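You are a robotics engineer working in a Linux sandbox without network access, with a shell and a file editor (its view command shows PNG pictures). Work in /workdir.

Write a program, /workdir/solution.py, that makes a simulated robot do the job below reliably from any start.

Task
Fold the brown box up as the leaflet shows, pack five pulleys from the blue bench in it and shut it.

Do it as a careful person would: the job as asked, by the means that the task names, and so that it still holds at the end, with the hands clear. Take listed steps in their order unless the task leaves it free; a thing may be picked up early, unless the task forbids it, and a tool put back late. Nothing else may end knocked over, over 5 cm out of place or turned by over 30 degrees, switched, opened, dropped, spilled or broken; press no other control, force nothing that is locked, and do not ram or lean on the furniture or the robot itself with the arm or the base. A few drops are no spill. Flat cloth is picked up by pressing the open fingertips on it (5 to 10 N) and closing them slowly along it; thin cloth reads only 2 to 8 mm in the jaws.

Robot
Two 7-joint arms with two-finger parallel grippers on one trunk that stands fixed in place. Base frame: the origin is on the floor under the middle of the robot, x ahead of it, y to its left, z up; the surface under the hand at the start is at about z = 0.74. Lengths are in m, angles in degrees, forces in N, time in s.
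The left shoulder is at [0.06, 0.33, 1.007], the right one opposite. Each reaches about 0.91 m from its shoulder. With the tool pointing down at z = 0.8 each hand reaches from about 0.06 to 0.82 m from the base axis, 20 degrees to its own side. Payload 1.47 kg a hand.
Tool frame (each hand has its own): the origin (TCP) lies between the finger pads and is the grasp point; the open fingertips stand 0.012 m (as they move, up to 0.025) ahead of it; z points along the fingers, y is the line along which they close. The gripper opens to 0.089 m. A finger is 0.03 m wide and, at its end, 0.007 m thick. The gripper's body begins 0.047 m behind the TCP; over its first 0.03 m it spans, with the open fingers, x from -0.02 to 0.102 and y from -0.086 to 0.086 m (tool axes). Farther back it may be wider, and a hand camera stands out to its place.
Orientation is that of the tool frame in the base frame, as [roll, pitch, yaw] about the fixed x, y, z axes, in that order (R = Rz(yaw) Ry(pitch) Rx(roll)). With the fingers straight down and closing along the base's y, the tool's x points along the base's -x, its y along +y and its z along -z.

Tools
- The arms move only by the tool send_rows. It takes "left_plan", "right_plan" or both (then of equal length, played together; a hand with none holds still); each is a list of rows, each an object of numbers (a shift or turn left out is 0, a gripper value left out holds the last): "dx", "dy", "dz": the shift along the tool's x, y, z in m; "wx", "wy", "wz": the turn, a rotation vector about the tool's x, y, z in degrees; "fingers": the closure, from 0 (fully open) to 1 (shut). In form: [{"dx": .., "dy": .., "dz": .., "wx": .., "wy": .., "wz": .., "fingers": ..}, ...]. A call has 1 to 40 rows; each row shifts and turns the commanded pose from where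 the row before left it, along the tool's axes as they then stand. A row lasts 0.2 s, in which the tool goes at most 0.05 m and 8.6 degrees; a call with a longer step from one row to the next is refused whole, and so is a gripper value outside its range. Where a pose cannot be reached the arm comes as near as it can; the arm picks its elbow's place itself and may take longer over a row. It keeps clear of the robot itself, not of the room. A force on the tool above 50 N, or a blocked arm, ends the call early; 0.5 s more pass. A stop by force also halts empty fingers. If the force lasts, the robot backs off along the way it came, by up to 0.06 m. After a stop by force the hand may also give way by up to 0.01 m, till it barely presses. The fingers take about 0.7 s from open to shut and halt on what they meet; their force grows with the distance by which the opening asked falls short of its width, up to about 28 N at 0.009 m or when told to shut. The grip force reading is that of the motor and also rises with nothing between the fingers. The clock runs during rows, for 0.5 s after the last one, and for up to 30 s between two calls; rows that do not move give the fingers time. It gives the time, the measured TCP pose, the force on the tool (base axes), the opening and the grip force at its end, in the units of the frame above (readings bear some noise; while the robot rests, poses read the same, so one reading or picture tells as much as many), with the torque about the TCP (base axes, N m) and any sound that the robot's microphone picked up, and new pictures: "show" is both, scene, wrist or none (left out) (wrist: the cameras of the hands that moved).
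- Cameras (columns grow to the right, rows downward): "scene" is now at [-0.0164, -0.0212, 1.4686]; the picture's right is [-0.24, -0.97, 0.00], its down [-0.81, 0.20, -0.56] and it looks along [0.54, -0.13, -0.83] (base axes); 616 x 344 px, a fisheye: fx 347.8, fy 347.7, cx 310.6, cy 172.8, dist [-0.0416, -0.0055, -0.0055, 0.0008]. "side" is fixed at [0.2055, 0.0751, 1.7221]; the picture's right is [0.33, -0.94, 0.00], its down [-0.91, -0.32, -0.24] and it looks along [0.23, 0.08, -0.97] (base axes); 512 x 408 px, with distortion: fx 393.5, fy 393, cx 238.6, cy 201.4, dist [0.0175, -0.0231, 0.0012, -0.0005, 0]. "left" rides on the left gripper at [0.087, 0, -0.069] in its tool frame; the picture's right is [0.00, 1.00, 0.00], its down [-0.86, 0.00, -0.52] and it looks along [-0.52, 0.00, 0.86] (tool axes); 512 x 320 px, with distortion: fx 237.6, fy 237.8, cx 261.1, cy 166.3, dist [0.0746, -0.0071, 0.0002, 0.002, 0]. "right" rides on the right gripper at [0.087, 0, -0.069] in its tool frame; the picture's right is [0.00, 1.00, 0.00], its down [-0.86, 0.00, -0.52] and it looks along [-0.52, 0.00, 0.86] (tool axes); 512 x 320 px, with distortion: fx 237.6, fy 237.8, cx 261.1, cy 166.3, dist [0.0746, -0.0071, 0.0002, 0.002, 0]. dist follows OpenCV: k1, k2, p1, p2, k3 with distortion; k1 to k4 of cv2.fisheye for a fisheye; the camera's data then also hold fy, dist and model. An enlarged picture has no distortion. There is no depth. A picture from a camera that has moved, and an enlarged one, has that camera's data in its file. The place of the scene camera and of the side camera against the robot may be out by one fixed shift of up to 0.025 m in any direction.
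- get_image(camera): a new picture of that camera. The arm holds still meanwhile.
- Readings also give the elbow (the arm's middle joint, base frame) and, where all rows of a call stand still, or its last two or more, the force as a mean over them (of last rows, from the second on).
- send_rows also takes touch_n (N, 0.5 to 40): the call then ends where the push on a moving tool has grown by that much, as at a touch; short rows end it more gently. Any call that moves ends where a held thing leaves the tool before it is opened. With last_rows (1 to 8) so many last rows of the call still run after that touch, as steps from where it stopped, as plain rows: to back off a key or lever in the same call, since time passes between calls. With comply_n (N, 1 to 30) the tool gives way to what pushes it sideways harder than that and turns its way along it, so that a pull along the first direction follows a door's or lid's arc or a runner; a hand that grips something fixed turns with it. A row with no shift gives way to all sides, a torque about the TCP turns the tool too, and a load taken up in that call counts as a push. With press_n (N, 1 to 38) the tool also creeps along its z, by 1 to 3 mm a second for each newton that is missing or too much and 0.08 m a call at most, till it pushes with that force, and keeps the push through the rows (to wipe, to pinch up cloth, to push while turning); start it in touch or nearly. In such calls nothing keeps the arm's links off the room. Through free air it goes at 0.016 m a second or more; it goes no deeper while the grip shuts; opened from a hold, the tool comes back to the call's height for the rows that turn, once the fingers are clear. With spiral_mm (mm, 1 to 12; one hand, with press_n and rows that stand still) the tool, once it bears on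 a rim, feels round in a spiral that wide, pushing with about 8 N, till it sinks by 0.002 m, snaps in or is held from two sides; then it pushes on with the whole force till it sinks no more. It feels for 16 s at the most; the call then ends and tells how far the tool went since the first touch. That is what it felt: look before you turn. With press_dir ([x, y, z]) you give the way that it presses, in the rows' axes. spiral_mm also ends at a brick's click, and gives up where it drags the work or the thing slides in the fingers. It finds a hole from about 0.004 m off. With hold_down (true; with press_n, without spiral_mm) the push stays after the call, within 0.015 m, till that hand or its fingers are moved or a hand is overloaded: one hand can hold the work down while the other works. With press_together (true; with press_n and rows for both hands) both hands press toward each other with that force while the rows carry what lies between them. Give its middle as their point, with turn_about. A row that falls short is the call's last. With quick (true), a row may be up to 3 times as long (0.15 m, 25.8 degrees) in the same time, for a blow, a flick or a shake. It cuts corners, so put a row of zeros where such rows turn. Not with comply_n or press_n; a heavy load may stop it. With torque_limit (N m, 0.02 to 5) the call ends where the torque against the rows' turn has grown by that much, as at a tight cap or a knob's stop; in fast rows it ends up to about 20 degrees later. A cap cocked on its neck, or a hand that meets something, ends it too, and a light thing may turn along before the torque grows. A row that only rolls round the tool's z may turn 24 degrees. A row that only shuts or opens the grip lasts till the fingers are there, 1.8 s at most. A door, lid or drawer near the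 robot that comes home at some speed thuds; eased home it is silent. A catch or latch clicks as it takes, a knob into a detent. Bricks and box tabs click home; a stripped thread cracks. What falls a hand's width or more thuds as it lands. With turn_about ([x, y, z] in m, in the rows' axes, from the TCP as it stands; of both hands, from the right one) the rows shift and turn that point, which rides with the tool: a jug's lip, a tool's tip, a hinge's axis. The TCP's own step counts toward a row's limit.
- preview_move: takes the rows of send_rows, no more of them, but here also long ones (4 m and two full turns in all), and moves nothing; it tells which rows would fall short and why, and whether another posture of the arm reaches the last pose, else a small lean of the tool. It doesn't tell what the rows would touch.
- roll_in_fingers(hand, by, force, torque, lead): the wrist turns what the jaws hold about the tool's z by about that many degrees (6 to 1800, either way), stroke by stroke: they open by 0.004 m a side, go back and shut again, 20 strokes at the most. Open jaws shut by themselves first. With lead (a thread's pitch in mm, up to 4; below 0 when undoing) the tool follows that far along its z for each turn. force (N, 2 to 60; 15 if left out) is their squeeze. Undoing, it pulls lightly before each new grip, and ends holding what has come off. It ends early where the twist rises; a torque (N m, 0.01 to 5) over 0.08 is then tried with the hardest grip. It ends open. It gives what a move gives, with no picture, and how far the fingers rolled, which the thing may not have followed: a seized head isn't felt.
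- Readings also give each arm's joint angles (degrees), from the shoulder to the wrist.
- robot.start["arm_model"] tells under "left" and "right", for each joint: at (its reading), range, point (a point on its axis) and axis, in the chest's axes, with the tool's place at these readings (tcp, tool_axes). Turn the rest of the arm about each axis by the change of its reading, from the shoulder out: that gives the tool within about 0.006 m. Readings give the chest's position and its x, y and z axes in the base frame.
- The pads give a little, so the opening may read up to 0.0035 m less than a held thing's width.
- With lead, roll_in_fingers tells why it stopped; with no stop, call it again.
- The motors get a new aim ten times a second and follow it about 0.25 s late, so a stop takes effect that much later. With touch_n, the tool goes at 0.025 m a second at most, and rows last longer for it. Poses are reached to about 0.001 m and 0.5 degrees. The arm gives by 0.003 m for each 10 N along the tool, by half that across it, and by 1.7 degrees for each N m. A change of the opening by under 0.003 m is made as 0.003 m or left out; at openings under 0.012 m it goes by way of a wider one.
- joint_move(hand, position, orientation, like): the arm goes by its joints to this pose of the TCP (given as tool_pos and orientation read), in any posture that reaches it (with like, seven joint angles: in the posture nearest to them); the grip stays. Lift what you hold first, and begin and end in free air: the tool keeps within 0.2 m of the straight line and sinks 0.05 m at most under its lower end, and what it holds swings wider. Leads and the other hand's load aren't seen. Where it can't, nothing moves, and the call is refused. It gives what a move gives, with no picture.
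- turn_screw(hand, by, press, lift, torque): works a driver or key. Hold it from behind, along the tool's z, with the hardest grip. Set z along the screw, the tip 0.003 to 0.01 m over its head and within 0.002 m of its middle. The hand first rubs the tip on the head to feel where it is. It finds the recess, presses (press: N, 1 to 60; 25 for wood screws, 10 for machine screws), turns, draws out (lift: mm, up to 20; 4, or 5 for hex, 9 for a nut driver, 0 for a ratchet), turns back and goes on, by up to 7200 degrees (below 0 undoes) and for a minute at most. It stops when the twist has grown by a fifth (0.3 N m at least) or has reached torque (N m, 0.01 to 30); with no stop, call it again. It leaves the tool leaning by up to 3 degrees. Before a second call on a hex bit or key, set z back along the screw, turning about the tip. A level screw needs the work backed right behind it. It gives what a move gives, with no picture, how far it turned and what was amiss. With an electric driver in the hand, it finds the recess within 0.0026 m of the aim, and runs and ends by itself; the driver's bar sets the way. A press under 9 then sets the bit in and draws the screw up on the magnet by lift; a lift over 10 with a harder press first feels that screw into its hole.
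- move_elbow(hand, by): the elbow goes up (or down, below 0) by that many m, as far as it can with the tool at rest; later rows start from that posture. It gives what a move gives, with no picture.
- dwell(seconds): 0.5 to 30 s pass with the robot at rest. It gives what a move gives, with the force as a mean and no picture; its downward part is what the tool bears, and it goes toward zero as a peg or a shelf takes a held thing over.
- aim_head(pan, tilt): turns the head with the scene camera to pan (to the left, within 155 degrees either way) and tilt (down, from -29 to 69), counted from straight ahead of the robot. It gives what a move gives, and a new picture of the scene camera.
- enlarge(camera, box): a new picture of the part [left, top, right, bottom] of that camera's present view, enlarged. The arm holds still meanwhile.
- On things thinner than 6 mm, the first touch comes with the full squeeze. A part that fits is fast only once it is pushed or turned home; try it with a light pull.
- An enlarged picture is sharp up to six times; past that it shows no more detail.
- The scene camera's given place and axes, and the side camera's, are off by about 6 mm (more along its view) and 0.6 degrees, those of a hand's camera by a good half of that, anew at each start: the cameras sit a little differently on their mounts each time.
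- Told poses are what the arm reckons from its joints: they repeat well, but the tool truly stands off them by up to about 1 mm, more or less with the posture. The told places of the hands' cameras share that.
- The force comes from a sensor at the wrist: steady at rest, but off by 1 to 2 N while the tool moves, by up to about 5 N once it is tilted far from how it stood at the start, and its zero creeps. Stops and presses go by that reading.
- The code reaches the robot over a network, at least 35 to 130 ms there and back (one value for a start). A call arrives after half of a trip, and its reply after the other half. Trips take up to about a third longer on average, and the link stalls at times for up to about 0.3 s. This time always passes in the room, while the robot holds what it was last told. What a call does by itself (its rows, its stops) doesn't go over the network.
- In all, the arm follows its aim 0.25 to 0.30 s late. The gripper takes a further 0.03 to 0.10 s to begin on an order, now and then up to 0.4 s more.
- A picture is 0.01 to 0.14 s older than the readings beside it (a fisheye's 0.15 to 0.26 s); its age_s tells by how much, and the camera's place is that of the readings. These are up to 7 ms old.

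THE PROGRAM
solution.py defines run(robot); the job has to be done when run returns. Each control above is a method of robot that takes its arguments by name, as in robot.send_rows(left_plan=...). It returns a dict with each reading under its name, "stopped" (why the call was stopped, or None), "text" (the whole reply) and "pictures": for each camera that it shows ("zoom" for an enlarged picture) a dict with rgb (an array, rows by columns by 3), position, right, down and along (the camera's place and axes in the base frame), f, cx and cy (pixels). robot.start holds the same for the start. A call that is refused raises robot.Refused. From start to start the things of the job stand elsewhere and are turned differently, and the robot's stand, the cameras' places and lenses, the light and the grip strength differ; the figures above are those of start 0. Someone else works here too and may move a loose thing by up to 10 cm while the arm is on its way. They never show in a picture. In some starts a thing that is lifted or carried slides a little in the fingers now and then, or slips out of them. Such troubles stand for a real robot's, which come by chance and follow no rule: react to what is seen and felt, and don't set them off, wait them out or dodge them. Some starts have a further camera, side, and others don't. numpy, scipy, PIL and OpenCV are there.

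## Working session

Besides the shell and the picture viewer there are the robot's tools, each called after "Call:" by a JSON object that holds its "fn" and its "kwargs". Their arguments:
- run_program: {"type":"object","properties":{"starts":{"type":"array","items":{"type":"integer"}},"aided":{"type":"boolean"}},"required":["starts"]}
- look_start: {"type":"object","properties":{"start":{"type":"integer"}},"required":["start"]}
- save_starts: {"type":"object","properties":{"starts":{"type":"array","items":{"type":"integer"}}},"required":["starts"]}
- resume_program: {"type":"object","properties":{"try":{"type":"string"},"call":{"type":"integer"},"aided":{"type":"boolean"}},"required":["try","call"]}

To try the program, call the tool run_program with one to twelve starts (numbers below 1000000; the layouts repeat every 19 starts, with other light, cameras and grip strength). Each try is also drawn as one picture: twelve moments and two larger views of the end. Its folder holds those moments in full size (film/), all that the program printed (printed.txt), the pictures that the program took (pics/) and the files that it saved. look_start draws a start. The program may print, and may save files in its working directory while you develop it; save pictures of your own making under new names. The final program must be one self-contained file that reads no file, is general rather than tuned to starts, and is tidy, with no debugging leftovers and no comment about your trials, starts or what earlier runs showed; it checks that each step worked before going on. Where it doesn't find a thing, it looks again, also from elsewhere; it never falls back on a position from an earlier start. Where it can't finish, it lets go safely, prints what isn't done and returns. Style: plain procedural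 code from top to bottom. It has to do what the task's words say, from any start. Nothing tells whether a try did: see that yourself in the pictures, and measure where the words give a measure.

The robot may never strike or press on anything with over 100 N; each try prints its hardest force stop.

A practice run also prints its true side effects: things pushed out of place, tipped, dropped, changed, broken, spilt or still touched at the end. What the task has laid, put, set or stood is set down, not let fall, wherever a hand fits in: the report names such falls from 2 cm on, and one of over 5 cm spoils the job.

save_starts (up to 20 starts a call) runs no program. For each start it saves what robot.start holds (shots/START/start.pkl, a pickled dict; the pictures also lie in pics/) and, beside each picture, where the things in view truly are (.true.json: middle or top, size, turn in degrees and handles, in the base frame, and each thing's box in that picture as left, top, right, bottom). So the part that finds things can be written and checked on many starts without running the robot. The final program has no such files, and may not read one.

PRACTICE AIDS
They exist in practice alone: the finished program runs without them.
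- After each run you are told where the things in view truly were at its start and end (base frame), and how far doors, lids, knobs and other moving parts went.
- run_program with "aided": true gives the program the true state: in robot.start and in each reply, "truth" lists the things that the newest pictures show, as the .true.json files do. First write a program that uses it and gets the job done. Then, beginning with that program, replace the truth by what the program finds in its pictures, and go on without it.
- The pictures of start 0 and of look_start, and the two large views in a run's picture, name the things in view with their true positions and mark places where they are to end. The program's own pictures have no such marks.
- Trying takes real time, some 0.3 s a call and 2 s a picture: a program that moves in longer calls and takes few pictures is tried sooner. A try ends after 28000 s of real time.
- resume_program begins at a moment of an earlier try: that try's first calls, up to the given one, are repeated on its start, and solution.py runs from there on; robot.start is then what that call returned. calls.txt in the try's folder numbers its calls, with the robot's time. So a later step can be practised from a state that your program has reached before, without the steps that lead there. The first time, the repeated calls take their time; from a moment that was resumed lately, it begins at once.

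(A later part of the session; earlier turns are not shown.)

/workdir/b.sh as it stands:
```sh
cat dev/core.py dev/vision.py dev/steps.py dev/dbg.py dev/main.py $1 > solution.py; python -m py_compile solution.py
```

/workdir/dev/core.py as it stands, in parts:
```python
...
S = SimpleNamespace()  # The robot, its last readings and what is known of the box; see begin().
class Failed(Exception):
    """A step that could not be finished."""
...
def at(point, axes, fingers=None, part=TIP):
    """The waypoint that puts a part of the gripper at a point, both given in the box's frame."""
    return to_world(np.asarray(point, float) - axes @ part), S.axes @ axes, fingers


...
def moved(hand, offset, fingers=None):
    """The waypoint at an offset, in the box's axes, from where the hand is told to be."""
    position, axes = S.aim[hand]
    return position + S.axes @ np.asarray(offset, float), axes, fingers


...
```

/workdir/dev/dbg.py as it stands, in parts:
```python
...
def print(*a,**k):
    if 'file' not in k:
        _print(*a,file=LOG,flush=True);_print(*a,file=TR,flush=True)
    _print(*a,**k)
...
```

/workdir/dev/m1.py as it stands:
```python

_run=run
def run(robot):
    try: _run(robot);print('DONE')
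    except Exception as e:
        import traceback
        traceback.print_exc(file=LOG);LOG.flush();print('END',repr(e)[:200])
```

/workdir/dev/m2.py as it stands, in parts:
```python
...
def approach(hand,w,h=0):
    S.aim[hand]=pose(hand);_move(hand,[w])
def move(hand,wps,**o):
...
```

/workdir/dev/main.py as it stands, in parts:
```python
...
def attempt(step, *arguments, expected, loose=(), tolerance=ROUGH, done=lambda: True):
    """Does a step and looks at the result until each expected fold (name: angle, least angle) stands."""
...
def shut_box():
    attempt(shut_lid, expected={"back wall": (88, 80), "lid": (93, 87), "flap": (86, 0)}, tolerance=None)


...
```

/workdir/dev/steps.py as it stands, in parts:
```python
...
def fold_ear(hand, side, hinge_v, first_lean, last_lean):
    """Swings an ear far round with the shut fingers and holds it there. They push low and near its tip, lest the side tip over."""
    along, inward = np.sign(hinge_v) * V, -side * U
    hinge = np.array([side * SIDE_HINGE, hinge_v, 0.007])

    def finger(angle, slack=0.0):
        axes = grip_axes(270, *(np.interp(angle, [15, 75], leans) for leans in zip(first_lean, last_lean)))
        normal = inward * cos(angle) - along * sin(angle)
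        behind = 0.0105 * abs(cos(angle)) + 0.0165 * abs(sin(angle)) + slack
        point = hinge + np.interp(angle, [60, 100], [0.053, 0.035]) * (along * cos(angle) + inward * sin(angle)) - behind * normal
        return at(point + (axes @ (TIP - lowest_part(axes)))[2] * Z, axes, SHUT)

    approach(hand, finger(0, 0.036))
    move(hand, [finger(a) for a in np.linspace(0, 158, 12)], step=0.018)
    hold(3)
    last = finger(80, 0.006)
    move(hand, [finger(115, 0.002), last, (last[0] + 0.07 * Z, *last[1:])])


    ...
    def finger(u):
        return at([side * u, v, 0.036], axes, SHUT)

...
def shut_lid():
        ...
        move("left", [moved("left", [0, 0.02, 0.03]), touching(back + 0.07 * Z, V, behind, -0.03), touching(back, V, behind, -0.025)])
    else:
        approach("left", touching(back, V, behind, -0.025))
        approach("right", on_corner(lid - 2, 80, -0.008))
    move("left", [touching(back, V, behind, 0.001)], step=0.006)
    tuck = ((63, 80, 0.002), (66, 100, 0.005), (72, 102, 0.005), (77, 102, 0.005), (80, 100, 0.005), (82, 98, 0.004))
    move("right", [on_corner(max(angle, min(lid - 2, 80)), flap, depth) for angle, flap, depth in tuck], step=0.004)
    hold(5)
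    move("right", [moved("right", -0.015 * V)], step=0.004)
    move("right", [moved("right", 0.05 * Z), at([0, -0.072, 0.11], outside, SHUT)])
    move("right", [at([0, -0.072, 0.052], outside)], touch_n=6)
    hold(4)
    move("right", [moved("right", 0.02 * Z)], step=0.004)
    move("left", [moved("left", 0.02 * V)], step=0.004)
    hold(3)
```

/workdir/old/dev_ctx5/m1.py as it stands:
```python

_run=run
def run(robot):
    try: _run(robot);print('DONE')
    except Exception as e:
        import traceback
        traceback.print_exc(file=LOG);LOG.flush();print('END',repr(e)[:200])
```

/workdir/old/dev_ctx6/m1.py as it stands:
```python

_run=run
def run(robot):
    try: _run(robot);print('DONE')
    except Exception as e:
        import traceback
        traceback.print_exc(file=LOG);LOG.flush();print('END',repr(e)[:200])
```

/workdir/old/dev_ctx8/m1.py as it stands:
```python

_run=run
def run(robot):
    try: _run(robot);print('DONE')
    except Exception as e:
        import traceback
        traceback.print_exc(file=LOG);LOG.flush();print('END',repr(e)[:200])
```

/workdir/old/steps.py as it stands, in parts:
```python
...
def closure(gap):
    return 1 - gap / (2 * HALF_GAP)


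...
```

```bash
cd /workdir && cut -c1-130 runs/070_start78/trace.txt
```

```text
264.2 fold_ear:864<run:1277 l [-138.2  146.7   15.5] F[ 0.3  0.2 -0.1] g0 r [  0.3 -56.6   7.7] F[-2.5 -1.5 37.4] g0 
before ns=88.5 nfe=-24.0 nbe=-24.0 fs=80.6 ffe=-12.0 [0.349, 0.183, 0.741] 2.0
266.4 fold_ear:865<run:1277 l [-92.8 149.1  15.7] F[ 0.   0.1 -0.2] g0 r [  0.3 -56.6   7.7] F[-1.6 -0.5 35.6] g0 
2 bw=1.7 ns=92.6 nfe=-24.0 nbe=6.9 ffe=-12.0 [0.349, 0.183, 0.741] 2.0
267.3 fold_ear:865<run:1277 l [-81.5 149.3  15.3] F[-0.2  0.2 -0.3] g0 r [  0.3 -56.6   7.7] F[-2.  -0.1 36. ] g0 
3 bw=1.3 lid=-1.6 ns=92.4 nbe=21.4 ffe=-12.0 [0.349, 0.183, 0.741] 2.0
269.0 fold_ear:865<run:1277 l [-70.  145.6  14.4] F[-0.2  0.7 -0.1] g0 r [  0.4 -56.7   7.7] F[-1.5 -1.5 34.9] g0 
4 bw=1.2 lid=-1.2 ns=92.0 nbe=36.8 ffe=-12.0 [0.349, 0.183, 0.741] 2.0
270.0 fold_ear:865<run:1277 l [-56.9 139.1  13. ] F[-0.8  1.  -0.3] g0 r [  0.4 -56.7   7.7] F[-1.3 -1.3 34.4] g0 
5 bw=1.4 lid=-1.2 ns=91.3 nbe=53.6 ffe=-12.0 [0.349, 0.183, 0.741] 2.0
270.9 fold_ear:865<run:1277 l [-52.4 126.7  12.3] F[-0.6  0.8 -0.2] g0 r [  0.4 -56.6   7.7] F[-1.8 -0.1 34.5] g0 
6 bw=1.4 ns=90.9 nfe=-24.0 nbe=69.2 fs=80.6 ffe=-12.0 [0.349, 0.183, 0.741] 2.0
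271.8 fold_ear:865<run:1277 l [-51.9 113.5  12.7] F[ 0.2  0.6 -0.1] g0 r [  0.4 -56.7   7.7] F[-1.8 -1.4 34.7] g0 
7 bw=1.4 ns=89.7 nfe=-24.0 nbe=84.7 fs=80.6 ffe=-12.0 [0.349, 0.183, 0.741] 2.0
272.8 fold_ear:865<run:1277 l [-54.3 105.2  12. ] F[0.1 1.3 0. ] g0 r [  0.4 -56.7   7.7] F[-1.8 -1.2 34.9] g0 
8 bw=1.4 ns=88.5 nfe=-24.0 nbe=96.9 fs=80.6 ffe=-12.0 [0.349, 0.183, 0.741] 2.0
273.7 fold_ear:865<run:1277 l [-52.   96.9  12.5] F[0.  1.1 0.1] g0 r [  0.4 -56.6   7.7] F[-1.6 -1.1 34.3] g0 
9 bw=1.4 ns=88.5 nbe=109.4 fs=80.6 ffe=-12.0 fbe=86.5 [0.349, 0.183, 0.741] 2.0
274.6 fold_ear:865<run:1277 l [-52.6  87.2  12. ] F[0.3 0.8 0. ] g0 r [  0.4 -56.7   7.7] F[-1.8 -1.3 34.8] g0 
10 bw=1.4 ns=88.0 nbe=122.8 fs=80.6 ffe=-12.0 fbe=86.5 [0.349, 0.183, 0.741] 2.0
275.5 fold_ear:865<run:1277 l [-56.5  76.1  12.6] F[0.6 0.6 0.2] g0 r [  0.4 -56.6   7.7] F[-1.6 -1.3 34.6] g0 
11 bw=1.4 ns=87.0 nfe=-24.0 nbe=137.7 fs=80.6 ffe=-12.0 [0.349, 0.183, 0.741] 2.0
276.4 fold_ear:865<run:1277 l [-64.   67.3  12. ] F[ 0.9  0.5 -0.4] g0 r [  0.4 -56.6   7.7] F[-1.6 -0.8 34.4] g0 
12 bw=1.4 ns=85.0 nfe=-24.0 nbe=151.8 fs=80.6 ffe=-12.0 [0.349, 0.183, 0.741] 2.0
280.1 hold:227<fold_ear:866 l [-64.1  67.5  11.9] F[ 1.   0.4 -0.4] g0 r [  0.4 -56.6   7.7] F[-1.6 -1.3 34.8] g0 
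281.5 fold_ear:868<run:1277 l [-52.6 125.6  82.5] F[ 0.2 -0.  -0.1] g0 r [  0.4 -56.6   7.7] F[-1.6 -1.6 34.6] g0 
after bw=1.4 ns=84.8 nfe=-24.0 nbe=86.4 fs=80.6 ffe=-12.0 [0.349, 0.183, 0.741] 2.0
```

```bash
cd /workdir && grep -h "^shut_lid cpu" runs/059_start*/log.txt | sed 's/.*bw=/bw=/' | tr '\n' ';'; python - <<'EOF'
p='dev/steps.py';s=open(p).read()
s=s.replace("np.interp(angle, [60, 100], [0.053, 0.035])","np.interp(angle, [60, 100], [0.051, 0.035])")
s=s.replace('''    approach(hand, finger(0, 0.036))
    move(hand, [finger(a) for a in np.linspace(0, 158, 12)], step=0.018)
''','''    approach(hand, finger(-25, 0.012))
    if move(hand, [finger(a) for a in np.linspace(-25, 158, 14)], step=0.018, touch_n=10):
        raise Failed("the ear is caught")
''')
s=s.replace('''    move("right", [moved("right", -0.015 * V)], step=0.004)
    move("right", [moved("right", 0.05 * Z), at(''','''    move("right", [moved("right", -0.015 * V, closure(0.045))], step=0.004)
    move("right", [moved("right", 0.05 * Z), at(''')
open(p,'w').write(s)
p='dev/main.py';s=open(p).read()
s=s.replace('''    attempt(shut_lid, expected={"back wall": (88, 80), "lid": (93, 87), "flap": (86, 0)}, tolerance=None)
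''','''    attempt(shut_lid, expected={"back wall": (88, 80), "lid": (93, 87), "flap": (86, 0)}, tolerance=None,
            done=lambda: S.folds["back wall"] + S.folds["lid"] > 175.5)
''')
open(p,'w').write(s)
EOF
diff old/dev_ctx8/steps.py dev/steps.py; diff old/dev_ctx8/main.py dev/main.py
```

```text
bw=87 lid=91 fl=86;bw=86 lid=91 fl=86;bw=87 lid=91 fl=86;bw=87 lid=92 fl=86;bw=87 lid=91 fl=86;bw=88 lid=91 fl=86;bw=86 lid=82 fl=87;bw=86 lid=81 fl=88;bw=86 lid=81 fl=87;bw=86 lid=82 fl=88;bw=87 lid=91 fl=86;bw=87 lid=91 fl=86;bw=86 lid=91 fl=86;bw=87 lid=91 fl=86;bw=87 lid=92 fl=86;269c269
<     """Swings an ear far round with the shut fingers and holds it there. The fingers never lean over the ear."""
---
>     """Swings an ear far round with the shut fingers and holds it there. They push low and near its tip, lest the side tip over."""
277c277
<         point = hinge + 0.035 * (along * cos(angle) + inward * sin(angle)) - behind * normal
---
>         point = hinge + np.interp(angle, [60, 100], [0.051, 0.035]) * (along * cos(angle) + inward * sin(angle)) - behind * normal
280,281c280,282
<     approach(hand, finger(0, 0.036))
<     move(hand, [finger(a) for a in np.linspace(0, 158, 12)], step=0.018)
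---
>     approach(hand, finger(-25, 0.012))
>     if move(hand, [finger(a) for a in np.linspace(-25, 158, 14)], step=0.018, touch_n=10):
>         raise Failed("the ear is caught")
483c484
<     move("right", [moved("right", -0.015 * V)], step=0.004)
---
>     move("right", [moved("right", -0.015 * V, closure(0.045))], step=0.004)
102c102,103
<     attempt(shut_lid, expected={"back wall": (88, 80), "lid": (93, 87), "flap": (86, 0)}, tolerance=None)
---
>     attempt(shut_lid, expected={"back wall": (88, 80), "lid": (93, 87), "flap": (86, 0)}, tolerance=None,
>             done=lambda: S.folds["back wall"] + S.folds["lid"] > 175.5)
```

```bash
cd /workdir && grep -h "broken off" runs/05[3-9]*/log.txt runs/065*/log.txt | cut -c1-110 | sort | uniq -c | sort -rn | head -20; python - <<'EOF'
import glob,re,ast,numpy as np
for d in sorted(glob.glob('runs/057_*')+glob.glob('runs/059_*')+glob.glob('runs/065_*')):
    prev=None;carried=False;t=0
    for l in open(d+'/trace.txt'):
        if re.match(r'\d',l): t=l.split()[0]
        if 'carry_pulley' in l or 'clear_the' in l or 'pick' in l: carried=True
        if l.startswith('pulleys'):
            m=re.match(r'pulleys (\d+) (\[.*?\]\]|\[\])',l);P=np.array(ast.literal_eval(m.group(2)))
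            if len(P)==5:
                if prev is not None and not carried:
                    dd=np.linalg.norm(P[:,None]-prev,axis=2).min(1)
                    if dd.max()>0.012: print(d,t,np.round(dd,3))
                prev=P;carried=False
EOF
```

```text
      2 shut_lid was broken off: stopped in row 19 (right hand): the force on the tool passed its limit at 56 N (the r
      1 shut_lid was broken off: stopped in row 4 (right hand): the held thing left the tool; the commanded pose is no
      1 shut_lid was broken off: stopped in row 19 (right hand): the force on the tool passed its limit at 55 N (the r
      1 score_back_wall was broken off: stopped in row 8 (right hand): the held thing left the tool; the commanded pos
      1 pack was broken off: stopped in row 1 (right hand): the force on the tool passed its limit at 50 N (the readin
      1 pack was broken off: right hand out of reach, approached as far as the arm can: row 2 (row 2: the arm would me
      1 fold_back_ear was broken off: stopped in row 13 (right hand): the force on the tool passed its limit at 50 N (
      1 clear_the_way was broken off: right hand out of reach, approached as far as the arm can: row 5 (row 5: the arm
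```

```bash
cd /workdir; sh b.sh dev/m1.py
```

```text
(no output)
```

Call:
{"fn": "run_program", "kwargs": {"starts": [84,85,86,87,88,89,90,91,92,93,94,97], "aided": false}}

```text
start 84: the program ran to its end; ended at 956 s after 507 calls; force stops 0; side effects: none; picture: runs/071_start84/film.png
truly, at the start (base frame, m): brown box middle [0.541, 0.276, 0.741], turned 6.0 degrees; pulley middle [0.419, -0.089, 0.749], turned -61.0 degrees; brown box inside top [0.541, 0.278, 0.743], turned 6.0 degrees; pulley middle [0.543, -0.073, 0.749], turned -8.0 degrees; pulley middle [0.633, 0.021, 0.749], turned 14.0 degrees; pulley middle [0.5, 0.025, 0.749], turned -40.0 degrees; pulley middle [0.365, 0.04, 0.749], turned -85.0 degrees; brown box left side middle [0.426, 0.264, 0.741], turned to 0.0 degrees (shut 90.0, open 0.0); brown box left back ear middle [0.414, 0.383, 0.741], turned to 0.0 degrees (shut 90.0, open 0.0); brown box back wall middle [0.528, 0.396, 0.741], turned to -0.0 degrees (shut 90.0, open 0.0); brown box left front ear middle [0.439, 0.142, 0.741], turned to -0.0 degrees (shut 90.0, open 0.0); brown box front wall middle [0.553, 0.156, 0.741], turned to -0.0 degrees (shut 90.0, open 0.0); brown box right side middle [0.656, 0.288, 0.741], turned to 0.0 degrees (shut 90.0, open 0.0); brown box wall top middle [0.556, 0.129, 0.741], turned to -0.0 degrees (shut 90.0, open 0.0); brown box left lid wing middle [0.411, 0.503, 0.741], turned to 0.0 degrees (shut 90.0, open 0.0); brown box right back ear middle [0.643, 0.407, 0.741], turned to 0.0 degrees (shut 90.0, open 0.0)
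truly, at the end (base frame, m): brown box middle [0.451, 0.121, 0.741], turned 0.0 degrees; pulley middle [0.499, 0.085, 0.752], turned -64.0 degrees; brown box inside top [0.451, 0.123, 0.743], turned 0.0 degrees; pulley middle [0.403, 0.169, 0.752], turned -43.0 degrees; pulley middle [0.497, 0.168, 0.752], turned 15.0 degrees; pulley middle [0.404, 0.084, 0.752], turned -10.0 degrees; pulley middle [0.451, 0.126, 0.752], turned -81.0 degrees; brown box wall top middle [0.451, 0.028, 0.789], turned to 94.0 degrees (shut 90.0, open 0.0); brown box right front ear middle [0.514, 0.028, 0.766], turned to 89.6 degrees (shut 90.0, open 0.0); brown box front wall middle [0.451, 0.024, 0.766], turned to 89.4 degrees (shut 90.0, open 0.0); brown box right back ear middle [0.516, 0.215, 0.766], turned to 89.4 degrees (shut 90.0, open 0.0); brown box lid flap middle [0.451, 0.036, 0.768], turned to 86.5 degrees (shut 90.0, open 0.0); brown box inner wall middle [0.451, 0.031, 0.765], turned to 85.1 degrees (shut 90.0, open 0.0); brown box back wall middle [0.451, 0.219, 0.766], turned to 87.4 degrees (shut 90.0, open 0.0); brown box left front ear middle [0.389, 0.028, 0.766], turned to 89.6 degrees (shut 90.0, open 0.0); brown box lid middle [0.451, 0.128, 0.789], turned to 93.2 degrees (shut 90.0, open 0.0)
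truly, parts that move: brown box left side turns from 90 (shut) to 0 (open) degrees: 0 at the start, 0 to 147 on the way, 89.8 at the end; brown box left back ear turns from 90 (shut) to 0 (open) degrees: 0 at the start, -28.9 to 150.9 on the way, 89.4 at the end; brown box back wall turns from 90 (shut) to 0 (open) degrees: -0 at the start, -0 to 90.5 on the way, 87.4 at the end; brown box left front ear turns from 90 (shut) to 0 (open) degrees: -0 at the start, -28.9 to 152.5 on the way, 89.6 at the end; brown box front wall turns from 90 (shut) to 0 (open) degrees: -0 at the start, -0.8 to 90.7 on the way, 89.4 at the end; brown box right side turns from 90 (shut) to 0 (open) degrees: 0 at the start, -0.1 to 145.3 on the way, 89.7 at the end; brown box wall top turns from 90 (shut) to 0 (open) degrees: -0 at the start, -0 to 97.3 on the way, 94 at the end; brown box left lid wing turns from 90 (shut) to 0 (open) degrees: 0 at the start, 0 to 162.5 on the way, 95.3 at the end
The box is folded, packed and shut.
DONE

start 85: the program ran to its end; ended at 931 s after 498 calls; force stops 0; side effects: none; picture: runs/071_start85/film.png
truly, at the start (base frame, m): brown box middle [0.494, 0.333, 0.741], turned -33.0 degrees; pulley middle [0.418, -0.083, 0.749], turned -64.0 degrees; brown box inside top [0.495, 0.334, 0.743], turned -33.0 degrees; pulley middle [0.5, 0.045, 0.749], turned -42.0 degrees; pulley middle [0.591, -0.047, 0.749], turned -4.0 degrees; pulley middle [0.508, -0.101, 0.749], turned -32.0 degrees; pulley middle [0.392, 0.065, 0.749], turned -96.0 degrees; brown box left side middle [0.397, 0.396, 0.741], turned to 0.0 degrees (shut 90.0, open 0.0); brown box left back ear middle [0.463, 0.496, 0.741], turned to 0.0 degrees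 (shut 90.0, open 0.0); brown box back wall middle [0.56, 0.434, 0.741], turned to -0.0 degrees (shut 90.0, open 0.0); brown box left front ear middle [0.33, 0.293, 0.741], turned to -0.0 degrees (shut 90.0, open 0.0); brown box front wall middle [0.428, 0.231, 0.741], turned to -0.0 degrees (shut 90.0, open 0.0); brown box wall top middle [0.413, 0.209, 0.741], turned to -0.0 degrees (shut 90.0, open 0.0); brown box right side middle [0.59, 0.269, 0.741], turned to 0.0 degrees (shut 90.0, open 0.0); brown box inner wall middle [0.398, 0.186, 0.741], turned to 0.0 degrees (shut 90.0, open 0.0); brown box right back ear middle [0.656, 0.37, 0.741], turned to 0.0 degrees (shut 90.0, open 0.0)
truly, at the end (base frame, m): brown box middle [0.449, 0.12, 0.741], turned -1.0 degrees; pulley middle [0.496, 0.081, 0.752], turned -99.0 degrees; brown box inside top [0.449, 0.122, 0.743], turned -1.0 degrees; pulley middle [0.401, 0.167, 0.752], turned -83.0 degrees; pulley middle [0.399, 0.082, 0.752], turned 14.0 degrees; pulley middle [0.45, 0.124, 0.752], turned -85.0 degrees; pulley middle [0.498, 0.165, 0.752], turned 7.0 degrees; brown box wall top middle [0.447, 0.027, 0.79], turned to 90.5 degrees (shut 90.0, open 0.0); brown box right front ear middle [0.509, 0.025, 0.766], turned to 89.6 degrees (shut 90.0, open 0.0); brown box right back ear middle [0.515, 0.212, 0.766], turned to 89.4 degrees (shut 90.0, open 0.0); brown box front wall middle [0.446, 0.023, 0.766], turned to 89.4 degrees (shut 90.0, open 0.0); brown box lid flap middle [0.447, 0.035, 0.768], turned to 86.6 degrees (shut 90.0, open 0.0); brown box inner wall middle [0.447, 0.031, 0.766], turned to 88.7 degrees (shut 90.0, open 0.0); brown box back wall middle [0.451, 0.218, 0.766], turned to 87.4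 degrees (shut 90.0, open 0.0); brown box left front ear middle [0.384, 0.028, 0.765], turned to 89.6 degrees (shut 90.0, open 0.0); brown box left back ear middle [0.386, 0.215, 0.765], turned to 89.4 degrees (shut 90.0, open 0.0)
truly, parts that move: brown box left side turns from 90 (shut) to 0 (open) degrees: 0 at the start, 0 to 147.3 on the way, 90.2 at the end; brown box left back ear turns from 90 (shut) to 0 (open) degrees: 0 at the start, -30.3 to 151.7 on the way, 89.4 at the end; brown box back wall turns from 90 (shut) to 0 (open) degrees: -0 at the start, -0 to 90.5 on the way, 87.4 at the end; brown box left front ear turns from 90 (shut) to 0 (open) degrees: -0 at the start, -30.3 to 152.6 on the way, 89.6 at the end; brown box front wall turns from 90 (shut) to 0 (open) degrees: -0 at the start, -0.9 to 90.6 on the way, 89.4 at the end; brown box wall top turns from 90 (shut) to 0 (open) degrees: -0 at the start, -0 to 96.4 on the way, 90.5 at the end; brown box right side turns from 90 (shut) to 0 (open) degrees: 0 at the start, -0.1 to 146.6 on the way, 89.3 at the end; brown box inner wall turns from 90 (shut) to 0 (open) degrees: 0 at the start, 0 to 109.7 on the way, 88.7 at the end
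The box is folded, packed and shut.
DONE

start 86: the program ran to its end; ended at 967 s after 498 calls; force stops 0; side effects: none; picture: runs/071_start86/film.png
truly, at the start (base frame, m): brown box middle [0.49, 0.22, 0.741], turned -20.0 degrees; pulley middle [0.408, -0.171, 0.749], turned -49.0 degrees; brown box inside top [0.491, 0.222, 0.743], turned -20.0 degrees; pulley middle [0.48, -0.074, 0.749], turned -33.0 degrees; pulley middle [0.493, -0.191, 0.749], turned -15.0 degrees; pulley middle [0.379, -0.023, 0.749], turned -116.0 degrees; pulley middle [0.615, -0.045, 0.749], turned -11.0 degrees; brown box front wall middle [0.449, 0.107, 0.741], turned to -0.0 degrees (shut 90.0, open 0.0); brown box left side middle [0.382, 0.26, 0.741], turned to 0.0 degrees (shut 90.0, open 0.0); brown box left front ear middle [0.34, 0.145, 0.741], turned to -0.0 degrees (shut 90.0, open 0.0); brown box wall top middle [0.439, 0.081, 0.741], turned to -0.0 degrees (shut 90.0, open 0.0); brown box inner wall middle [0.43, 0.056, 0.741], turned to 0.0 degrees (shut 90.0, open 0.0); brown box right side middle [0.599, 0.18, 0.741], turned to 0.0 degrees (shut 90.0, open 0.0); brown box right front ear middle [0.556, 0.065, 0.741], turned to -0.0 degrees (shut 90.0, open 0.0); brown box back wall middle [0.532, 0.333, 0.741], turned to -0.0 degrees (shut 90.0, open 0.0); brown box left back ear middle [0.424, 0.373, 0.741], turned to 0.0 degrees (shut 90.0, open 0.0)
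truly, at the end (base frame, m): brown box middle [0.457, 0.127, 0.741], turned 2.0 degrees; pulley middle [0.456, 0.13, 0.752], turned -113.0 degrees; brown box inside top [0.457, 0.129, 0.743], turned 2.0 degrees; pulley middle [0.505, 0.173, 0.752], turned -49.0 degrees; pulley middle [0.505, 0.09, 0.752], turned 9.0 degrees; pulley middle [0.41, 0.17, 0.752], turned -46.0 degrees; pulley middle [0.41, 0.087, 0.752], turned -13.0 degrees; brown box wall top middle [0.459, 0.034, 0.789], turned to 91.8 degrees (shut 90.0, open 0.0); brown box right front ear middle [0.522, 0.035, 0.766], turned to 89.6 degrees (shut 90.0, open 0.0); brown box right back ear middle [0.519, 0.222, 0.766], turned to 89.4 degrees (shut 90.0, open 0.0); brown box front wall middle [0.459, 0.03, 0.766], turned to 89.4 degrees (shut 90.0, open 0.0); brown box lid flap middle [0.459, 0.042, 0.769], turned to 86.6 degrees (shut 90.0, open 0.0); brown box inner wall middle [0.459, 0.037, 0.766], turned to 87.4 degrees (shut 90.0, open 0.0); brown box back wall middle [0.454, 0.225, 0.766], turned to 87.4 degrees (shut 90.0, open 0.0); brown box left front ear middle [0.397, 0.032, 0.765], turned to 89.6 degrees (shut 90.0, open 0.0); brown box left back ear middle [0.39, 0.219, 0.765], turned to 89.4 degrees (shut 90.0, open 0.0)
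truly, parts that move: brown box front wall turns from 90 (shut) to 0 (open) degrees: -0 at the start, -0.8 to 90.6 on the way, 89.4 at the end; brown box left side turns from 90 (shut) to 0 (open) degrees: 0 at the start, 0 to 148.6 on the way, 90.3 at the end; brown box left front ear turns from 90 (shut) to 0 (open) degrees: -0 at the start, -35.6 to 163.1 on the way, 89.6 at the end; brown box wall top turns from 90 (shut) to 0 (open) degrees: -0 at the start, -0 to 97.2 on the way, 91.8 at the end; brown box inner wall turns from 90 (shut) to 0 (open) degrees: 0 at the start, 0 to 108.3 on the way, 87.4 at the end; brown box right side turns from 90 (shut) to 0 (open) degrees: 0 at the start, -0.1 to 145.1 on the way, 89.4 at the end; brown box right front ear turns from 90 (shut) to 0 (open) degrees: -0 at the start, -24.7 to 154.4 on the way, 89.6 at the end; brown box back wall turns from 90 (shut) to 0 (open) degrees: -0 at the start, -0 to 90.5 on the way, 87.4 at the end
The box is folded, packed and shut.
DONE

start 87: the program ran to its end; ended at 907 s after 478 calls; force stops 0; side effects: none; picture: runs/071_start87/film.png
truly, at the start (base frame, m): brown box middle [0.518, 0.177, 0.741], turned 6.0 degrees; pulley middle [0.379, -0.173, 0.749], turned 0.0 degrees; brown box inside top [0.518, 0.179, 0.743], turned 6.0 degrees; pulley middle [0.48, -0.107, 0.749], turned -59.0 degrees; pulley middle [0.379, -0.083, 0.749], turned -60.0 degrees; pulley middle [0.42, -0.252, 0.749], turned -37.0 degrees; pulley middle [0.516, -0.207, 0.749], turned 21.0 degrees; brown box left side middle [0.403, 0.165, 0.741], turned to 0.0 degrees (shut 90.0, open 0.0); brown box left front ear middle [0.416, 0.043, 0.741], turned to -0.0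 degrees (shut 90.0, open 0.0); brown box front wall middle [0.531, 0.057, 0.741], turned to -0.0 degrees (shut 90.0, open 0.0); brown box wall top middle [0.534, 0.03, 0.741], turned to -0.0 degrees (shut 90.0, open 0.0); brown box inner wall middle [0.537, 0.003, 0.741], turned to 0.0 degrees (shut 90.0, open 0.0); brown box left back ear middle [0.391, 0.285, 0.741], turned to 0.0 degrees (shut 90.0, open 0.0); brown box back wall middle [0.505, 0.298, 0.741], turned to -0.0 degrees (shut 90.0, open 0.0); brown box right side middle [0.633, 0.19, 0.741], turned to 0.0 degrees (shut 90.0, open 0.0); brown box right front ear middle [0.646, 0.068, 0.741], turned to -0.0 degrees (shut 90.0, open 0.0)
truly, at the end (base frame, m): brown box middle [0.449, 0.123, 0.741], turned 0.0 degrees; pulley middle [0.447, 0.127, 0.752], turned -60.0 degrees; pulley middle [0.497, 0.169, 0.752], turned -57.0 degrees; pulley middle [0.401, 0.167, 0.752], turned 21.0 degrees; pulley middle [0.498, 0.084, 0.752], turned 21.0 degrees; pulley middle [0.399, 0.082, 0.752], turned -37.0 degrees; brown box wall top middle [0.45, 0.029, 0.79], turned to 89.4 degrees (shut 90.0, open 0.0); brown box right front ear middle [0.512, 0.03, 0.766], turned to 89.6 degrees (shut 90.0, open 0.0); brown box right back ear middle [0.513, 0.217, 0.766], turned to 89.5 degrees (shut 90.0, open 0.0); brown box front wall middle [0.45, 0.026, 0.766], turned to 89.4 degrees (shut 90.0, open 0.0); brown box lid flap middle [0.45, 0.037, 0.768], turned to 88.5 degrees (shut 90.0, open 0.0); brown box inner wall middle [0.45, 0.033, 0.766], turned to 89.7 degrees (shut 90.0, open 0.0); brown box back wall middle [0.449, 0.22, 0.766], turned to 89.0 degrees (shut 90.0, open 0.0); brown box left front ear middle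 [0.388, 0.029, 0.765], turned to 89.6 degrees (shut 90.0, open 0.0); brown box left back ear middle [0.384, 0.216, 0.765], turned to 89.5 degrees (shut 90.0, open 0.0); brown box lid middle [0.449, 0.129, 0.789], turned to 91.5 degrees (shut 90.0, open 0.0)
truly, parts that move: brown box left side turns from 90 (shut) to 0 (open) degrees: 0 at the start, 0 to 147.6 on the way, 90.3 at the end; brown box left front ear turns from 90 (shut) to 0 (open) degrees: -0 at the start, -31.3 to 151.5 on the way, 89.6 at the end; brown box front wall turns from 90 (shut) to 0 (open) degrees: -0 at the start, -0.9 to 90.6 on the way, 89.4 at the end; brown box wall top turns from 90 (shut) to 0 (open) degrees: -0 at the start, -0 to 96.3 on the way, 89.4 at the end; brown box inner wall turns from 90 (shut) to 0 (open) degrees: 0 at the start, 0 to 108.8 on the way, 89.7 at the end; brown box left back ear turns from 90 (shut) to 0 (open) degrees: 0 at the start, -31.3 to 152.9 on the way, 89.5 at the end; brown box back wall turns from 90 (shut) to 0 (open) degrees: -0 at the start, -0 to 90.5 on the way, 89 at the end; brown box right side turns from 90 (shut) to 0 (open) degrees: 0 at the start, -0.1 to 146.5 on the way, 89.2 at the end
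The box is folded, packed and shut.
DONE

start 88: the program ran to its end; ended at 885 s after 467 calls; force stops 0; side effects: none; picture: runs/071_start88/film.png
truly, at the start (base frame, m): brown box middle [0.373, 0.191, 0.741], turned -4.0 degrees; pulley middle [0.488, -0.07, 0.749], turned 21.0 degrees; brown box inside top [0.373, 0.193, 0.743], turned -4.0 degrees; pulley middle [0.316, -0.077, 0.749], turned -90.0 degrees; pulley middle [0.3, -0.163, 0.749], turned -88.0 degrees; pulley middle [0.388, -0.082, 0.749], turned -20.0 degrees; pulley middle [0.425, -0.161, 0.749], turned 19.0 degrees; brown box right side middle [0.488, 0.183, 0.741], turned to 0.0 degrees (shut 90.0, open 0.0); brown box back wall middle [0.38, 0.312, 0.741], turned to -0.0 degrees (shut 90.0, open 0.0); brown box right back ear middle [0.496, 0.303, 0.741], turned to 0.0 degrees (shut 90.0, open 0.0); brown box front wall middle [0.365, 0.07, 0.741], turned to -0.0 degrees (shut 90.0, open 0.0); brown box left side middle [0.257, 0.199, 0.741], turned to 0.0 degrees (shut 90.0, open 0.0); brown box right front ear middle [0.48, 0.061, 0.741], turned to -0.0 degrees (shut 90.0, open 0.0); brown box wall top middle [0.363, 0.043, 0.741], turned to -0.0 degrees (shut 90.0, open 0.0); brown box left back ear middle [0.265, 0.318, 0.741], turned to 0.0 degrees (shut 90.0, open 0.0); brown box inner wall middle [0.361, 0.016, 0.741], turned to 0.0 degrees (shut 90.0, open 0.0)
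truly, at the end (base frame, m): brown box middle [0.352, 0.123, 0.741], turned 0.0 degrees; pulley middle [0.398, 0.169, 0.752], turned 20.0 degrees; brown box inside top [0.352, 0.125, 0.743], turned 0.0 degrees; pulley middle [0.303, 0.086, 0.752], turned -109.0 degrees; pulley middle [0.351, 0.128, 0.752], turned 1.0 degrees; pulley middle [0.302, 0.169, 0.752], turned 19.0 degrees; pulley middle [0.399, 0.086, 0.752], turned -88.0 degrees; brown box wall top middle [0.352, 0.03, 0.789], turned to 90.9 degrees (shut 90.0, open 0.0); brown box right front ear middle [0.415, 0.03, 0.766], turned to 89.6 degrees (shut 90.0, open 0.0); brown box right back ear middle [0.416, 0.217, 0.766], turned to 89.4 degrees (shut 90.0, open 0.0); brown box front wall middle [0.352, 0.026, 0.766], turned to 89.4 degrees (shut 90.0, open 0.0); brown box lid flap middle [0.352, 0.038, 0.769], turned to 86.8 degrees (shut 90.0, open 0.0); brown box inner wall middle [0.352, 0.034, 0.766], turned to 88.2 degrees (shut 90.0, open 0.0); brown box back wall middle [0.352, 0.221, 0.766], turned to 87.4 degrees (shut 90.0, open 0.0); brown box left front ear middle [0.29, 0.03, 0.765], turned to 89.6 degrees (shut 90.0, open 0.0); brown box lid middle [0.352, 0.13, 0.789], turned to 92.9 degrees (shut 90.0, open 0.0)
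truly, parts that move: brown box right side turns from 90 (shut) to 0 (open) degrees: 0 at the start, -0.1 to 146.6 on the way, 89.3 at the end; brown box back wall turns from 90 (shut) to 0 (open) degrees: -0 at the start, -0 to 90.5 on the way, 87.4 at the end; brown box right back ear turns from 90 (shut) to 0 (open) degrees: 0 at the start, -27.9 to 150 on the way, 89.4 at the end; brown box front wall turns from 90 (shut) to 0 (open) degrees: -0 at the start, -0.8 to 90.6 on the way, 89.4 at the end; brown box left side turns from 90 (shut) to 0 (open) degrees: 0 at the start, 0 to 150.1 on the way, 90.1 at the end; brown box right front ear turns from 90 (shut) to 0 (open) degrees: -0 at the start, -27.9 to 167.6 on the way, 89.6 at the end; brown box wall top turns from 90 (shut) to 0 (open) degrees: -0 at the start, -0 to 97.1 on the way, 90.9 at the end; brown box left back ear turns from 90 (shut) to 0 (open) degrees: 0 at the start, -41.7 to 152.8 on the way, 89.4 at the end
The box is folded, packed and shut.
DONE

start 89: the program ran to its end; ended at 921 s after 489 calls; force stops 0; side effects: none; picture: runs/071_start89/film.png
truly, at the start (base frame, m): brown box middle [0.586, 0.23, 0.741], turned -17.0 degrees; pulley middle [0.473, -0.21, 0.749], turned -72.0 degrees; brown box inside top [0.586, 0.231, 0.743], turned -17.0 degrees; pulley middle [0.552, -0.05, 0.749], turned -39.0 degrees; pulley middle [0.569, -0.184, 0.749], turned -2.0 degrees; pulley middle [0.659, -0.136, 0.749], turned -5.0 degrees; pulley middle [0.433, -0.067, 0.749], turned -89.0 degrees; brown box left front ear middle [0.44, 0.146, 0.741], turned to -0.0 degrees (shut 90.0, open 0.0); brown box front wall middle [0.551, 0.114, 0.741], turned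 to -0.0 degrees (shut 90.0, open 0.0); brown box wall top middle [0.543, 0.088, 0.741], turned to -0.0 degrees (shut 90.0, open 0.0); brown box inner wall middle [0.535, 0.062, 0.741], turned to 0.0 degrees (shut 90.0, open 0.0); brown box left side middle [0.475, 0.263, 0.741], turned to 0.0 degrees (shut 90.0, open 0.0); brown box right front ear middle [0.661, 0.079, 0.741], turned to -0.0 degrees (shut 90.0, open 0.0); brown box left back ear middle [0.51, 0.378, 0.741], turned to 0.0 degrees (shut 90.0, open 0.0); brown box right side middle [0.696, 0.196, 0.741], turned to 0.0 degrees (shut 90.0, open 0.0); brown box back wall middle [0.62, 0.345, 0.741], turned to -0.0 degrees (shut 90.0, open 0.0)
truly, at the end (base frame, m): brown box middle [0.504, 0.125, 0.741], turned 0.0 degrees; pulley middle [0.503, 0.13, 0.752], turned -41.0 degrees; brown box inside top [0.504, 0.127, 0.743], turned 0.0 degrees; pulley middle [0.551, 0.173, 0.752], turned -89.0 degrees; pulley middle [0.456, 0.171, 0.752], turned -5.0 degrees; pulley middle [0.552, 0.087, 0.752], turned -2.0 degrees; pulley middle [0.457, 0.088, 0.752], turned -72.0 degrees; brown box wall top middle [0.504, 0.032, 0.789], turned to 90.8 degrees (shut 90.0, open 0.0); brown box right front ear middle [0.567, 0.032, 0.766], turned to 89.6 degrees (shut 90.0, open 0.0); brown box front wall middle [0.504, 0.028, 0.766], turned to 89.4 degrees (shut 90.0, open 0.0); brown box lid flap middle [0.504, 0.04, 0.768], turned to 86.6 degrees (shut 90.0, open 0.0); brown box inner wall middle [0.504, 0.035, 0.766], turned to 88.4 degrees (shut 90.0, open 0.0); brown box right back ear middle [0.568, 0.219, 0.766], turned to 89.4 degrees (shut 90.0, open 0.0); brown box back wall middle [0.504, 0.223, 0.766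], turned to 87.4 degrees (shut 90.0, open 0.0); brown box left front ear middle [0.442, 0.032, 0.765], turned to 89.6 degrees (shut 90.0, open 0.0); brown box left back ear middle [0.439, 0.218, 0.765], turned to 89.4 degrees (shut 90.0, open 0.0)
truly, parts that move: brown box left front ear turns from 90 (shut) to 0 (open) degrees: -0 at the start, -28.1 to 165 on the way, 89.6 at the end; brown box front wall turns from 90 (shut) to 0 (open) degrees: -0 at the start, -1 to 90.6 on the way, 89.4 at the end; brown box wall top turns from 90 (shut) to 0 (open) degrees: -0 at the start, -0 to 97.4 on the way, 90.8 at the end; brown box inner wall turns from 90 (shut) to 0 (open) degrees: 0 at the start, 0 to 110.1 on the way, 88.4 at the end; brown box left side turns from 90 (shut) to 0 (open) degrees: 0 at the start, 0 to 146.8 on the way, 90.2 at the end; brown box right front ear turns from 90 (shut) to 0 (open) degrees: -0 at the start, -22.5 to 172 on the way, 89.6 at the end; brown box left back ear turns from 90 (shut) to 0 (open) degrees: 0 at the start, -28.1 to 153.5 on the way, 89.4 at the end; brown box right side turns from 90 (shut) to 0 (open) degrees: 0 at the start, -0.1 to 144.3 on the way, 89.3 at the end
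The box is folded, packed and shut.
DONE

start 90: the program ran to its end; ended at 955 s after 507 calls; force stops 0; side effects: none; picture: runs/071_start90/film.png
truly, at the start (base frame, m): brown box middle [0.508, 0.322, 0.741], turned 24.0 degrees; pulley middle [0.578, 0.033, 0.749], turned 3.0 degrees; brown box inside top [0.508, 0.323, 0.743], turned 24.0 degrees; pulley middle [0.391, -0.078, 0.749], turned -73.0 degrees; pulley middle [0.527, -0.105, 0.749], turned -35.0 degrees; pulley middle [0.401, 0.021, 0.749], turned -87.0 degrees; pulley middle [0.486, 0.039, 0.749], turned -15.0 degrees; brown box left front ear middle [0.453, 0.163, 0.741], turned to -0.0 degrees (shut 90.0, open 0.0); brown box left side middle [0.403, 0.274, 0.741], turned to 0.0 degrees (shut 90.0, open 0.0); brown box front wall middle [0.558, 0.212, 0.741], turned to -0.0 degrees (shut 90.0, open 0.0); brown box wall top middle [0.569, 0.187, 0.741], turned to -0.0 degrees (shut 90.0, open 0.0); brown box inner wall middle [0.58, 0.162, 0.741], turned to 0.0 degrees (shut 90.0, open 0.0); brown box left back ear middle [0.354, 0.384, 0.741], turned to 0.0 degrees (shut 90.0, open 0.0); brown box back wall middle [0.459, 0.432, 0.741], turned to -0.0 degrees (shut 90.0, open 0.0); brown box right front ear middle [0.664, 0.258, 0.741], turned to -0.0 degrees (shut 90.0, open 0.0); brown box right side middle [0.614, 0.369, 0.741], turned to 0.0 degrees (shut 90.0, open 0.0)
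truly, at the end (base frame, m): brown box middle [0.449, 0.121, 0.741], turned 0.0 degrees; pulley middle [0.448, 0.125, 0.752], turned -35.0 degrees; brown box inside top [0.449, 0.123, 0.743], turned 0.0 degrees; pulley middle [0.496, 0.083, 0.752], turned 79.0 degrees; pulley middle [0.4, 0.167, 0.752], turned -126.0 degrees; pulley middle [0.399, 0.084, 0.752], turned -53.0 degrees; pulley middle [0.497, 0.166, 0.752], turned -35.0 degrees; brown box wall top middle [0.449, 0.027, 0.789], turned to 91.8 degrees (shut 90.0, open 0.0); brown box right front ear middle [0.511, 0.027, 0.766], turned to 89.6 degrees (shut 90.0, open 0.0); brown box front wall middle [0.449, 0.024, 0.766], turned to 89.4 degrees (shut 90.0, open 0.0); brown box lid flap middle [0.449, 0.036, 0.768], turned to 86.6 degrees (shut 90.0, open 0.0); brown box inner wall middle [0.449, 0.031, 0.766], turned to 87.4 degrees (shut 90.0, open 0.0); brown box back wall middle [0.449, 0.219, 0.766], turned to 87.4 degrees (shut 90.0, open 0.0); brown box left front ear middle [0.386, 0.028, 0.766], turned to 89.6 degrees (shut 90.0, open 0.0); brown box left back ear middle [0.384, 0.214, 0.765], turned to 89.4 degrees (shut 90.0, open 0.0); brown box lid middle [0.449, 0.128, 0.789], turned to 93.1 degrees (shut 90.0, open 0.0)
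truly, parts that move: brown box left front ear turns from 90 (shut) to 0 (open) degrees: -0 at the start, -28.7 to 155.2 on the way, 89.6 at the end; brown box left side turns from 90 (shut) to 0 (open) degrees: 0 at the start, 0 to 146.9 on the way, 90 at the end; brown box front wall turns from 90 (shut) to 0 (open) degrees: -0 at the start, -0.8 to 90.6 on the way, 89.4 at the end; brown box wall top turns from 90 (shut) to 0 (open) degrees: -0 at the start, -0 to 96.5 on the way, 91.8 at the end; brown box inner wall turns from 90 (shut) to 0 (open) degrees: 0 at the start, 0 to 109.9 on the way, 87.4 at the end; brown box left back ear turns from 90 (shut) to 0 (open) degrees: 0 at the start, -28.6 to 151.9 on the way, 89.4 at the end; brown box back wall turns from 90 (shut) to 0 (open) degrees: -0 at the start, -0 to 90.5 on the way, 87.4 at the end; brown box right front ear turns from 90 (shut) to 0 (open) degrees: -0 at the start, -27.9 to 172 on the way, 89.6 at the end
The box is folded, packed and shut.
DONE

start 91: the program ran to its end; ended at 939 s after 480 calls; force stops 0; side effects: none; picture: runs/071_start91/film.png
truly, at the start (base frame, m): brown box middle [0.499, 0.232, 0.741], turned 9.0 degrees; pulley middle [0.574, -0.179, 0.749], turned 5.0 degrees; brown box inside top [0.498, 0.234, 0.743], turned 9.0 degrees; pulley middle [0.397, -0.041, 0.749], turned -61.0 degrees; pulley middle [0.489, -0.052, 0.749], turned -31.0 degrees; pulley middle [0.39, -0.18, 0.749], turned -68.0 degrees; pulley middle [0.63, -0.016, 0.749], turned 20.0 degrees; brown box left front ear middle [0.403, 0.093, 0.741], turned to -0.0 degrees (shut 90.0, open 0.0); brown box front wall middle [0.517, 0.113, 0.741], turned to -0.0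 degrees (shut 90.0, open 0.0); brown box left side middle [0.384, 0.214, 0.741], turned to 0.0 degrees (shut 90.0, open 0.0); brown box wall top middle [0.521, 0.086, 0.741], turned to -0.0 degrees (shut 90.0, open 0.0); brown box inner wall middle [0.525, 0.059, 0.741], turned to 0.0 degrees (shut 90.0, open 0.0); brown box right front ear middle [0.631, 0.128, 0.741], turned to -0.0 degrees (shut 90.0, open 0.0); brown box right side middle [0.613, 0.25, 0.741], turned to 0.0 degrees (shut 90.0, open 0.0); brown box left back ear middle [0.366, 0.333, 0.741], turned to 0.0 degrees (shut 90.0, open 0.0); brown box back wall middle [0.48, 0.351, 0.741], turned to -0.0 degrees (shut 90.0, open 0.0)
truly, at the end (base frame, m): brown box middle [0.455, 0.124, 0.741], turned 0.0 degrees; pulley middle [0.455, 0.127, 0.752], turned 18.0 degrees; brown box inside top [0.455, 0.126, 0.743], turned 0.0 degrees; pulley middle [0.502, 0.171, 0.752], turned -62.0 degrees; pulley middle [0.502, 0.086, 0.752], turned 5.0 degrees; pulley middle [0.408, 0.086, 0.752], turned -70.0 degrees; brown box wall top middle [0.455, 0.03, 0.789], turned to 90.6 degrees (shut 90.0, open 0.0); brown box right front ear middle [0.517, 0.03, 0.766], turned to 89.6 degrees (shut 90.0, open 0.0); brown box right back ear middle [0.521, 0.217, 0.766], turned to 89.4 degrees (shut 90.0, open 0.0); brown box front wall middle [0.455, 0.027, 0.766], turned to 89.4 degrees (shut 90.0, open 0.0); brown box lid flap middle [0.455, 0.039, 0.769], turned to 86.8 degrees (shut 90.0, open 0.0); brown box inner wall middle [0.455, 0.034, 0.766], turned to 88.5 degrees (shut 90.0, open 0.0); brown box back wall middle [0.456, 0.222, 0.766], turned to 87.4 degrees (shut 90.0, open 0.0); brown box left front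 ear middle [0.393, 0.031, 0.765], turned to 89.6 degrees (shut 90.0, open 0.0); brown box left back ear middle [0.392, 0.218, 0.765], turned to 89.4 degrees (shut 90.0, open 0.0); brown box lid middle [0.455, 0.131, 0.789], turned to 92.8 degrees (shut 90.0, open 0.0)
truly, parts that move: brown box left front ear turns from 90 (shut) to 0 (open) degrees: -0 at the start, -43.3 to 152.8 on the way, 89.6 at the end; brown box front wall turns from 90 (shut) to 0 (open) degrees: -0 at the start, -1.1 to 90.6 on the way, 89.4 at the end; brown box left side turns from 90 (shut) to 0 (open) degrees: 0 at the start, 0 to 150.5 on the way, 90.5 at the end; brown box wall top turns from 90 (shut) to 0 (open) degrees: -0 at the start, -0 to 96.7 on the way, 90.6 at the end; brown box inner wall turns from 90 (shut) to 0 (open) degrees: 0 at the start, -0.1 to 109.9 on the way, 88.5 at the end; brown box right front ear turns from 90 (shut) to 0 (open) degrees: -0 at the start, -25.6 to 172 on the way, 89.6 at the end; brown box right side turns from 90 (shut) to 0 (open) degrees: 0 at the start, -0.1 to 145.4 on the way, 89.3 at the end; brown box left back ear turns from 90 (shut) to 0 (open) degrees: 0 at the start, -43.3 to 154.2 on the way, 89.4 at the end
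The box is folded, packed and shut.
DONE

start 92: the program ran to its end; ended at 919 s after 475 calls; force stops 0; side effects: none; picture: runs/071_start92/film.png
truly, at the start (base frame, m): brown box middle [0.386, 0.248, 0.741], turned 10.0 degrees; pulley middle [0.542, 0.047, 0.749], turned -10.0 degrees; brown box inside top [0.385, 0.25, 0.743], turned 10.0 degrees; pulley middle [0.486, -0.115, 0.749], turned -36.0 degrees; pulley middle [0.275, -0.011, 0.749], turned -90.0 degrees; pulley middle [0.308, -0.155, 0.749], turned -40.0 degrees; pulley middle [0.359, -0.017, 0.749], turned -53.0 degrees; brown box right side middle [0.5, 0.269, 0.741], turned to 0.0 degrees (shut 90.0, open 0.0); brown box front wall middle [0.408, 0.13, 0.741], turned to -0.0 degrees (shut 90.0, open 0.0); brown box right front ear middle [0.522, 0.149, 0.741], turned to -0.0 degrees (shut 90.0, open 0.0); brown box wall top middle [0.413, 0.103, 0.741], turned to -0.0 degrees (shut 90.0, open 0.0); brown box back wall middle [0.364, 0.367, 0.741], turned to -0.0 degrees (shut 90.0, open 0.0); brown box right back ear middle [0.478, 0.388, 0.741], turned to 0.0 degrees (shut 90.0, open 0.0); brown box left side middle [0.272, 0.227, 0.741], turned to 0.0 degrees (shut 90.0, open 0.0); brown box inner wall middle [0.418, 0.076, 0.741], turned to 0.0 degrees (shut 90.0, open 0.0); brown box left front ear middle [0.294, 0.107, 0.741], turned to -0.0 degrees (shut 90.0, open 0.0)
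truly, at the end (base frame, m): brown box middle [0.347, 0.118, 0.741], turned 0.0 degrees; pulley middle [0.348, 0.122, 0.752], turned -15.0 degrees; brown box inside top [0.347, 0.119, 0.743], turned 0.0 degrees; pulley middle [0.396, 0.163, 0.752], turned -109.0 degrees; pulley middle [0.298, 0.078, 0.752], turned -35.0 degrees; pulley middle [0.299, 0.164, 0.752], turned -36.0 degrees; pulley middle [0.394, 0.079, 0.752], turned -40.0 degrees; brown box wall top middle [0.347, 0.024, 0.789], turned to 90.9 degrees (shut 90.0, open 0.0); brown box right front ear middle [0.41, 0.024, 0.766], turned to 89.6 degrees (shut 90.0, open 0.0); brown box right back ear middle [0.412, 0.211, 0.766], turned to 89.4 degrees (shut 90.0, open 0.0); brown box front wall middle [0.347, 0.021, 0.766], turned to 89.4 degrees (shut 90.0, open 0.0); brown box inner wall middle [0.347, 0.028, 0.766], turned to 88.2 degrees (shut 90.0, open 0.0); brown box lid flap middle [0.347, 0.033, 0.768], turned to 86.4 degrees (shut 90.0, open 0.0); brown box back wall middle [0.348, 0.215, 0.766], turned to 87.4 degrees (shut 90.0, open 0.0); brown box left front ear middle [0.285, 0.024, 0.765], turned to 89.6 degrees (shut 90.0, open 0.0); leaflet middle [0.676, 0.398, 0.873], turned -90.0 degrees
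truly, parts that move: brown box right side turns from 90 (shut) to 0 (open) degrees: 0 at the start, -0.1 to 146.7 on the way, 89.3 at the end; brown box front wall turns from 90 (shut) to 0 (open) degrees: -0 at the start, -1.1 to 90.6 on the way, 89.4 at the end; brown box right front ear turns from 90 (shut) to 0 (open) degrees: -0 at the start, -27.9 to 172 on the way, 89.6 at the end; brown box wall top turns from 90 (shut) to 0 (open) degrees: -0 at the start, -0 to 96.6 on the way, 90.9 at the end; brown box back wall turns from 90 (shut) to 0 (open) degrees: -0 at the start, -0 to 90.5 on the way, 87.4 at the end; brown box right back ear turns from 90 (shut) to 0 (open) degrees: 0 at the start, -27.9 to 151.4 on the way, 89.4 at the end; brown box left side turns from 90 (shut) to 0 (open) degrees: 0 at the start, 0 to 149.5 on the way, 90.1 at the end; brown box inner wall turns from 90 (shut) to 0 (open) degrees: 0 at the start, 0 to 108.5 on the way, 88.2 at the end
The box is folded, packed and shut.
DONE

start 93: the program ran to its end; ended at 928 s after 500 calls; force stops 0; side effects: none; picture: runs/071_start93/film.png
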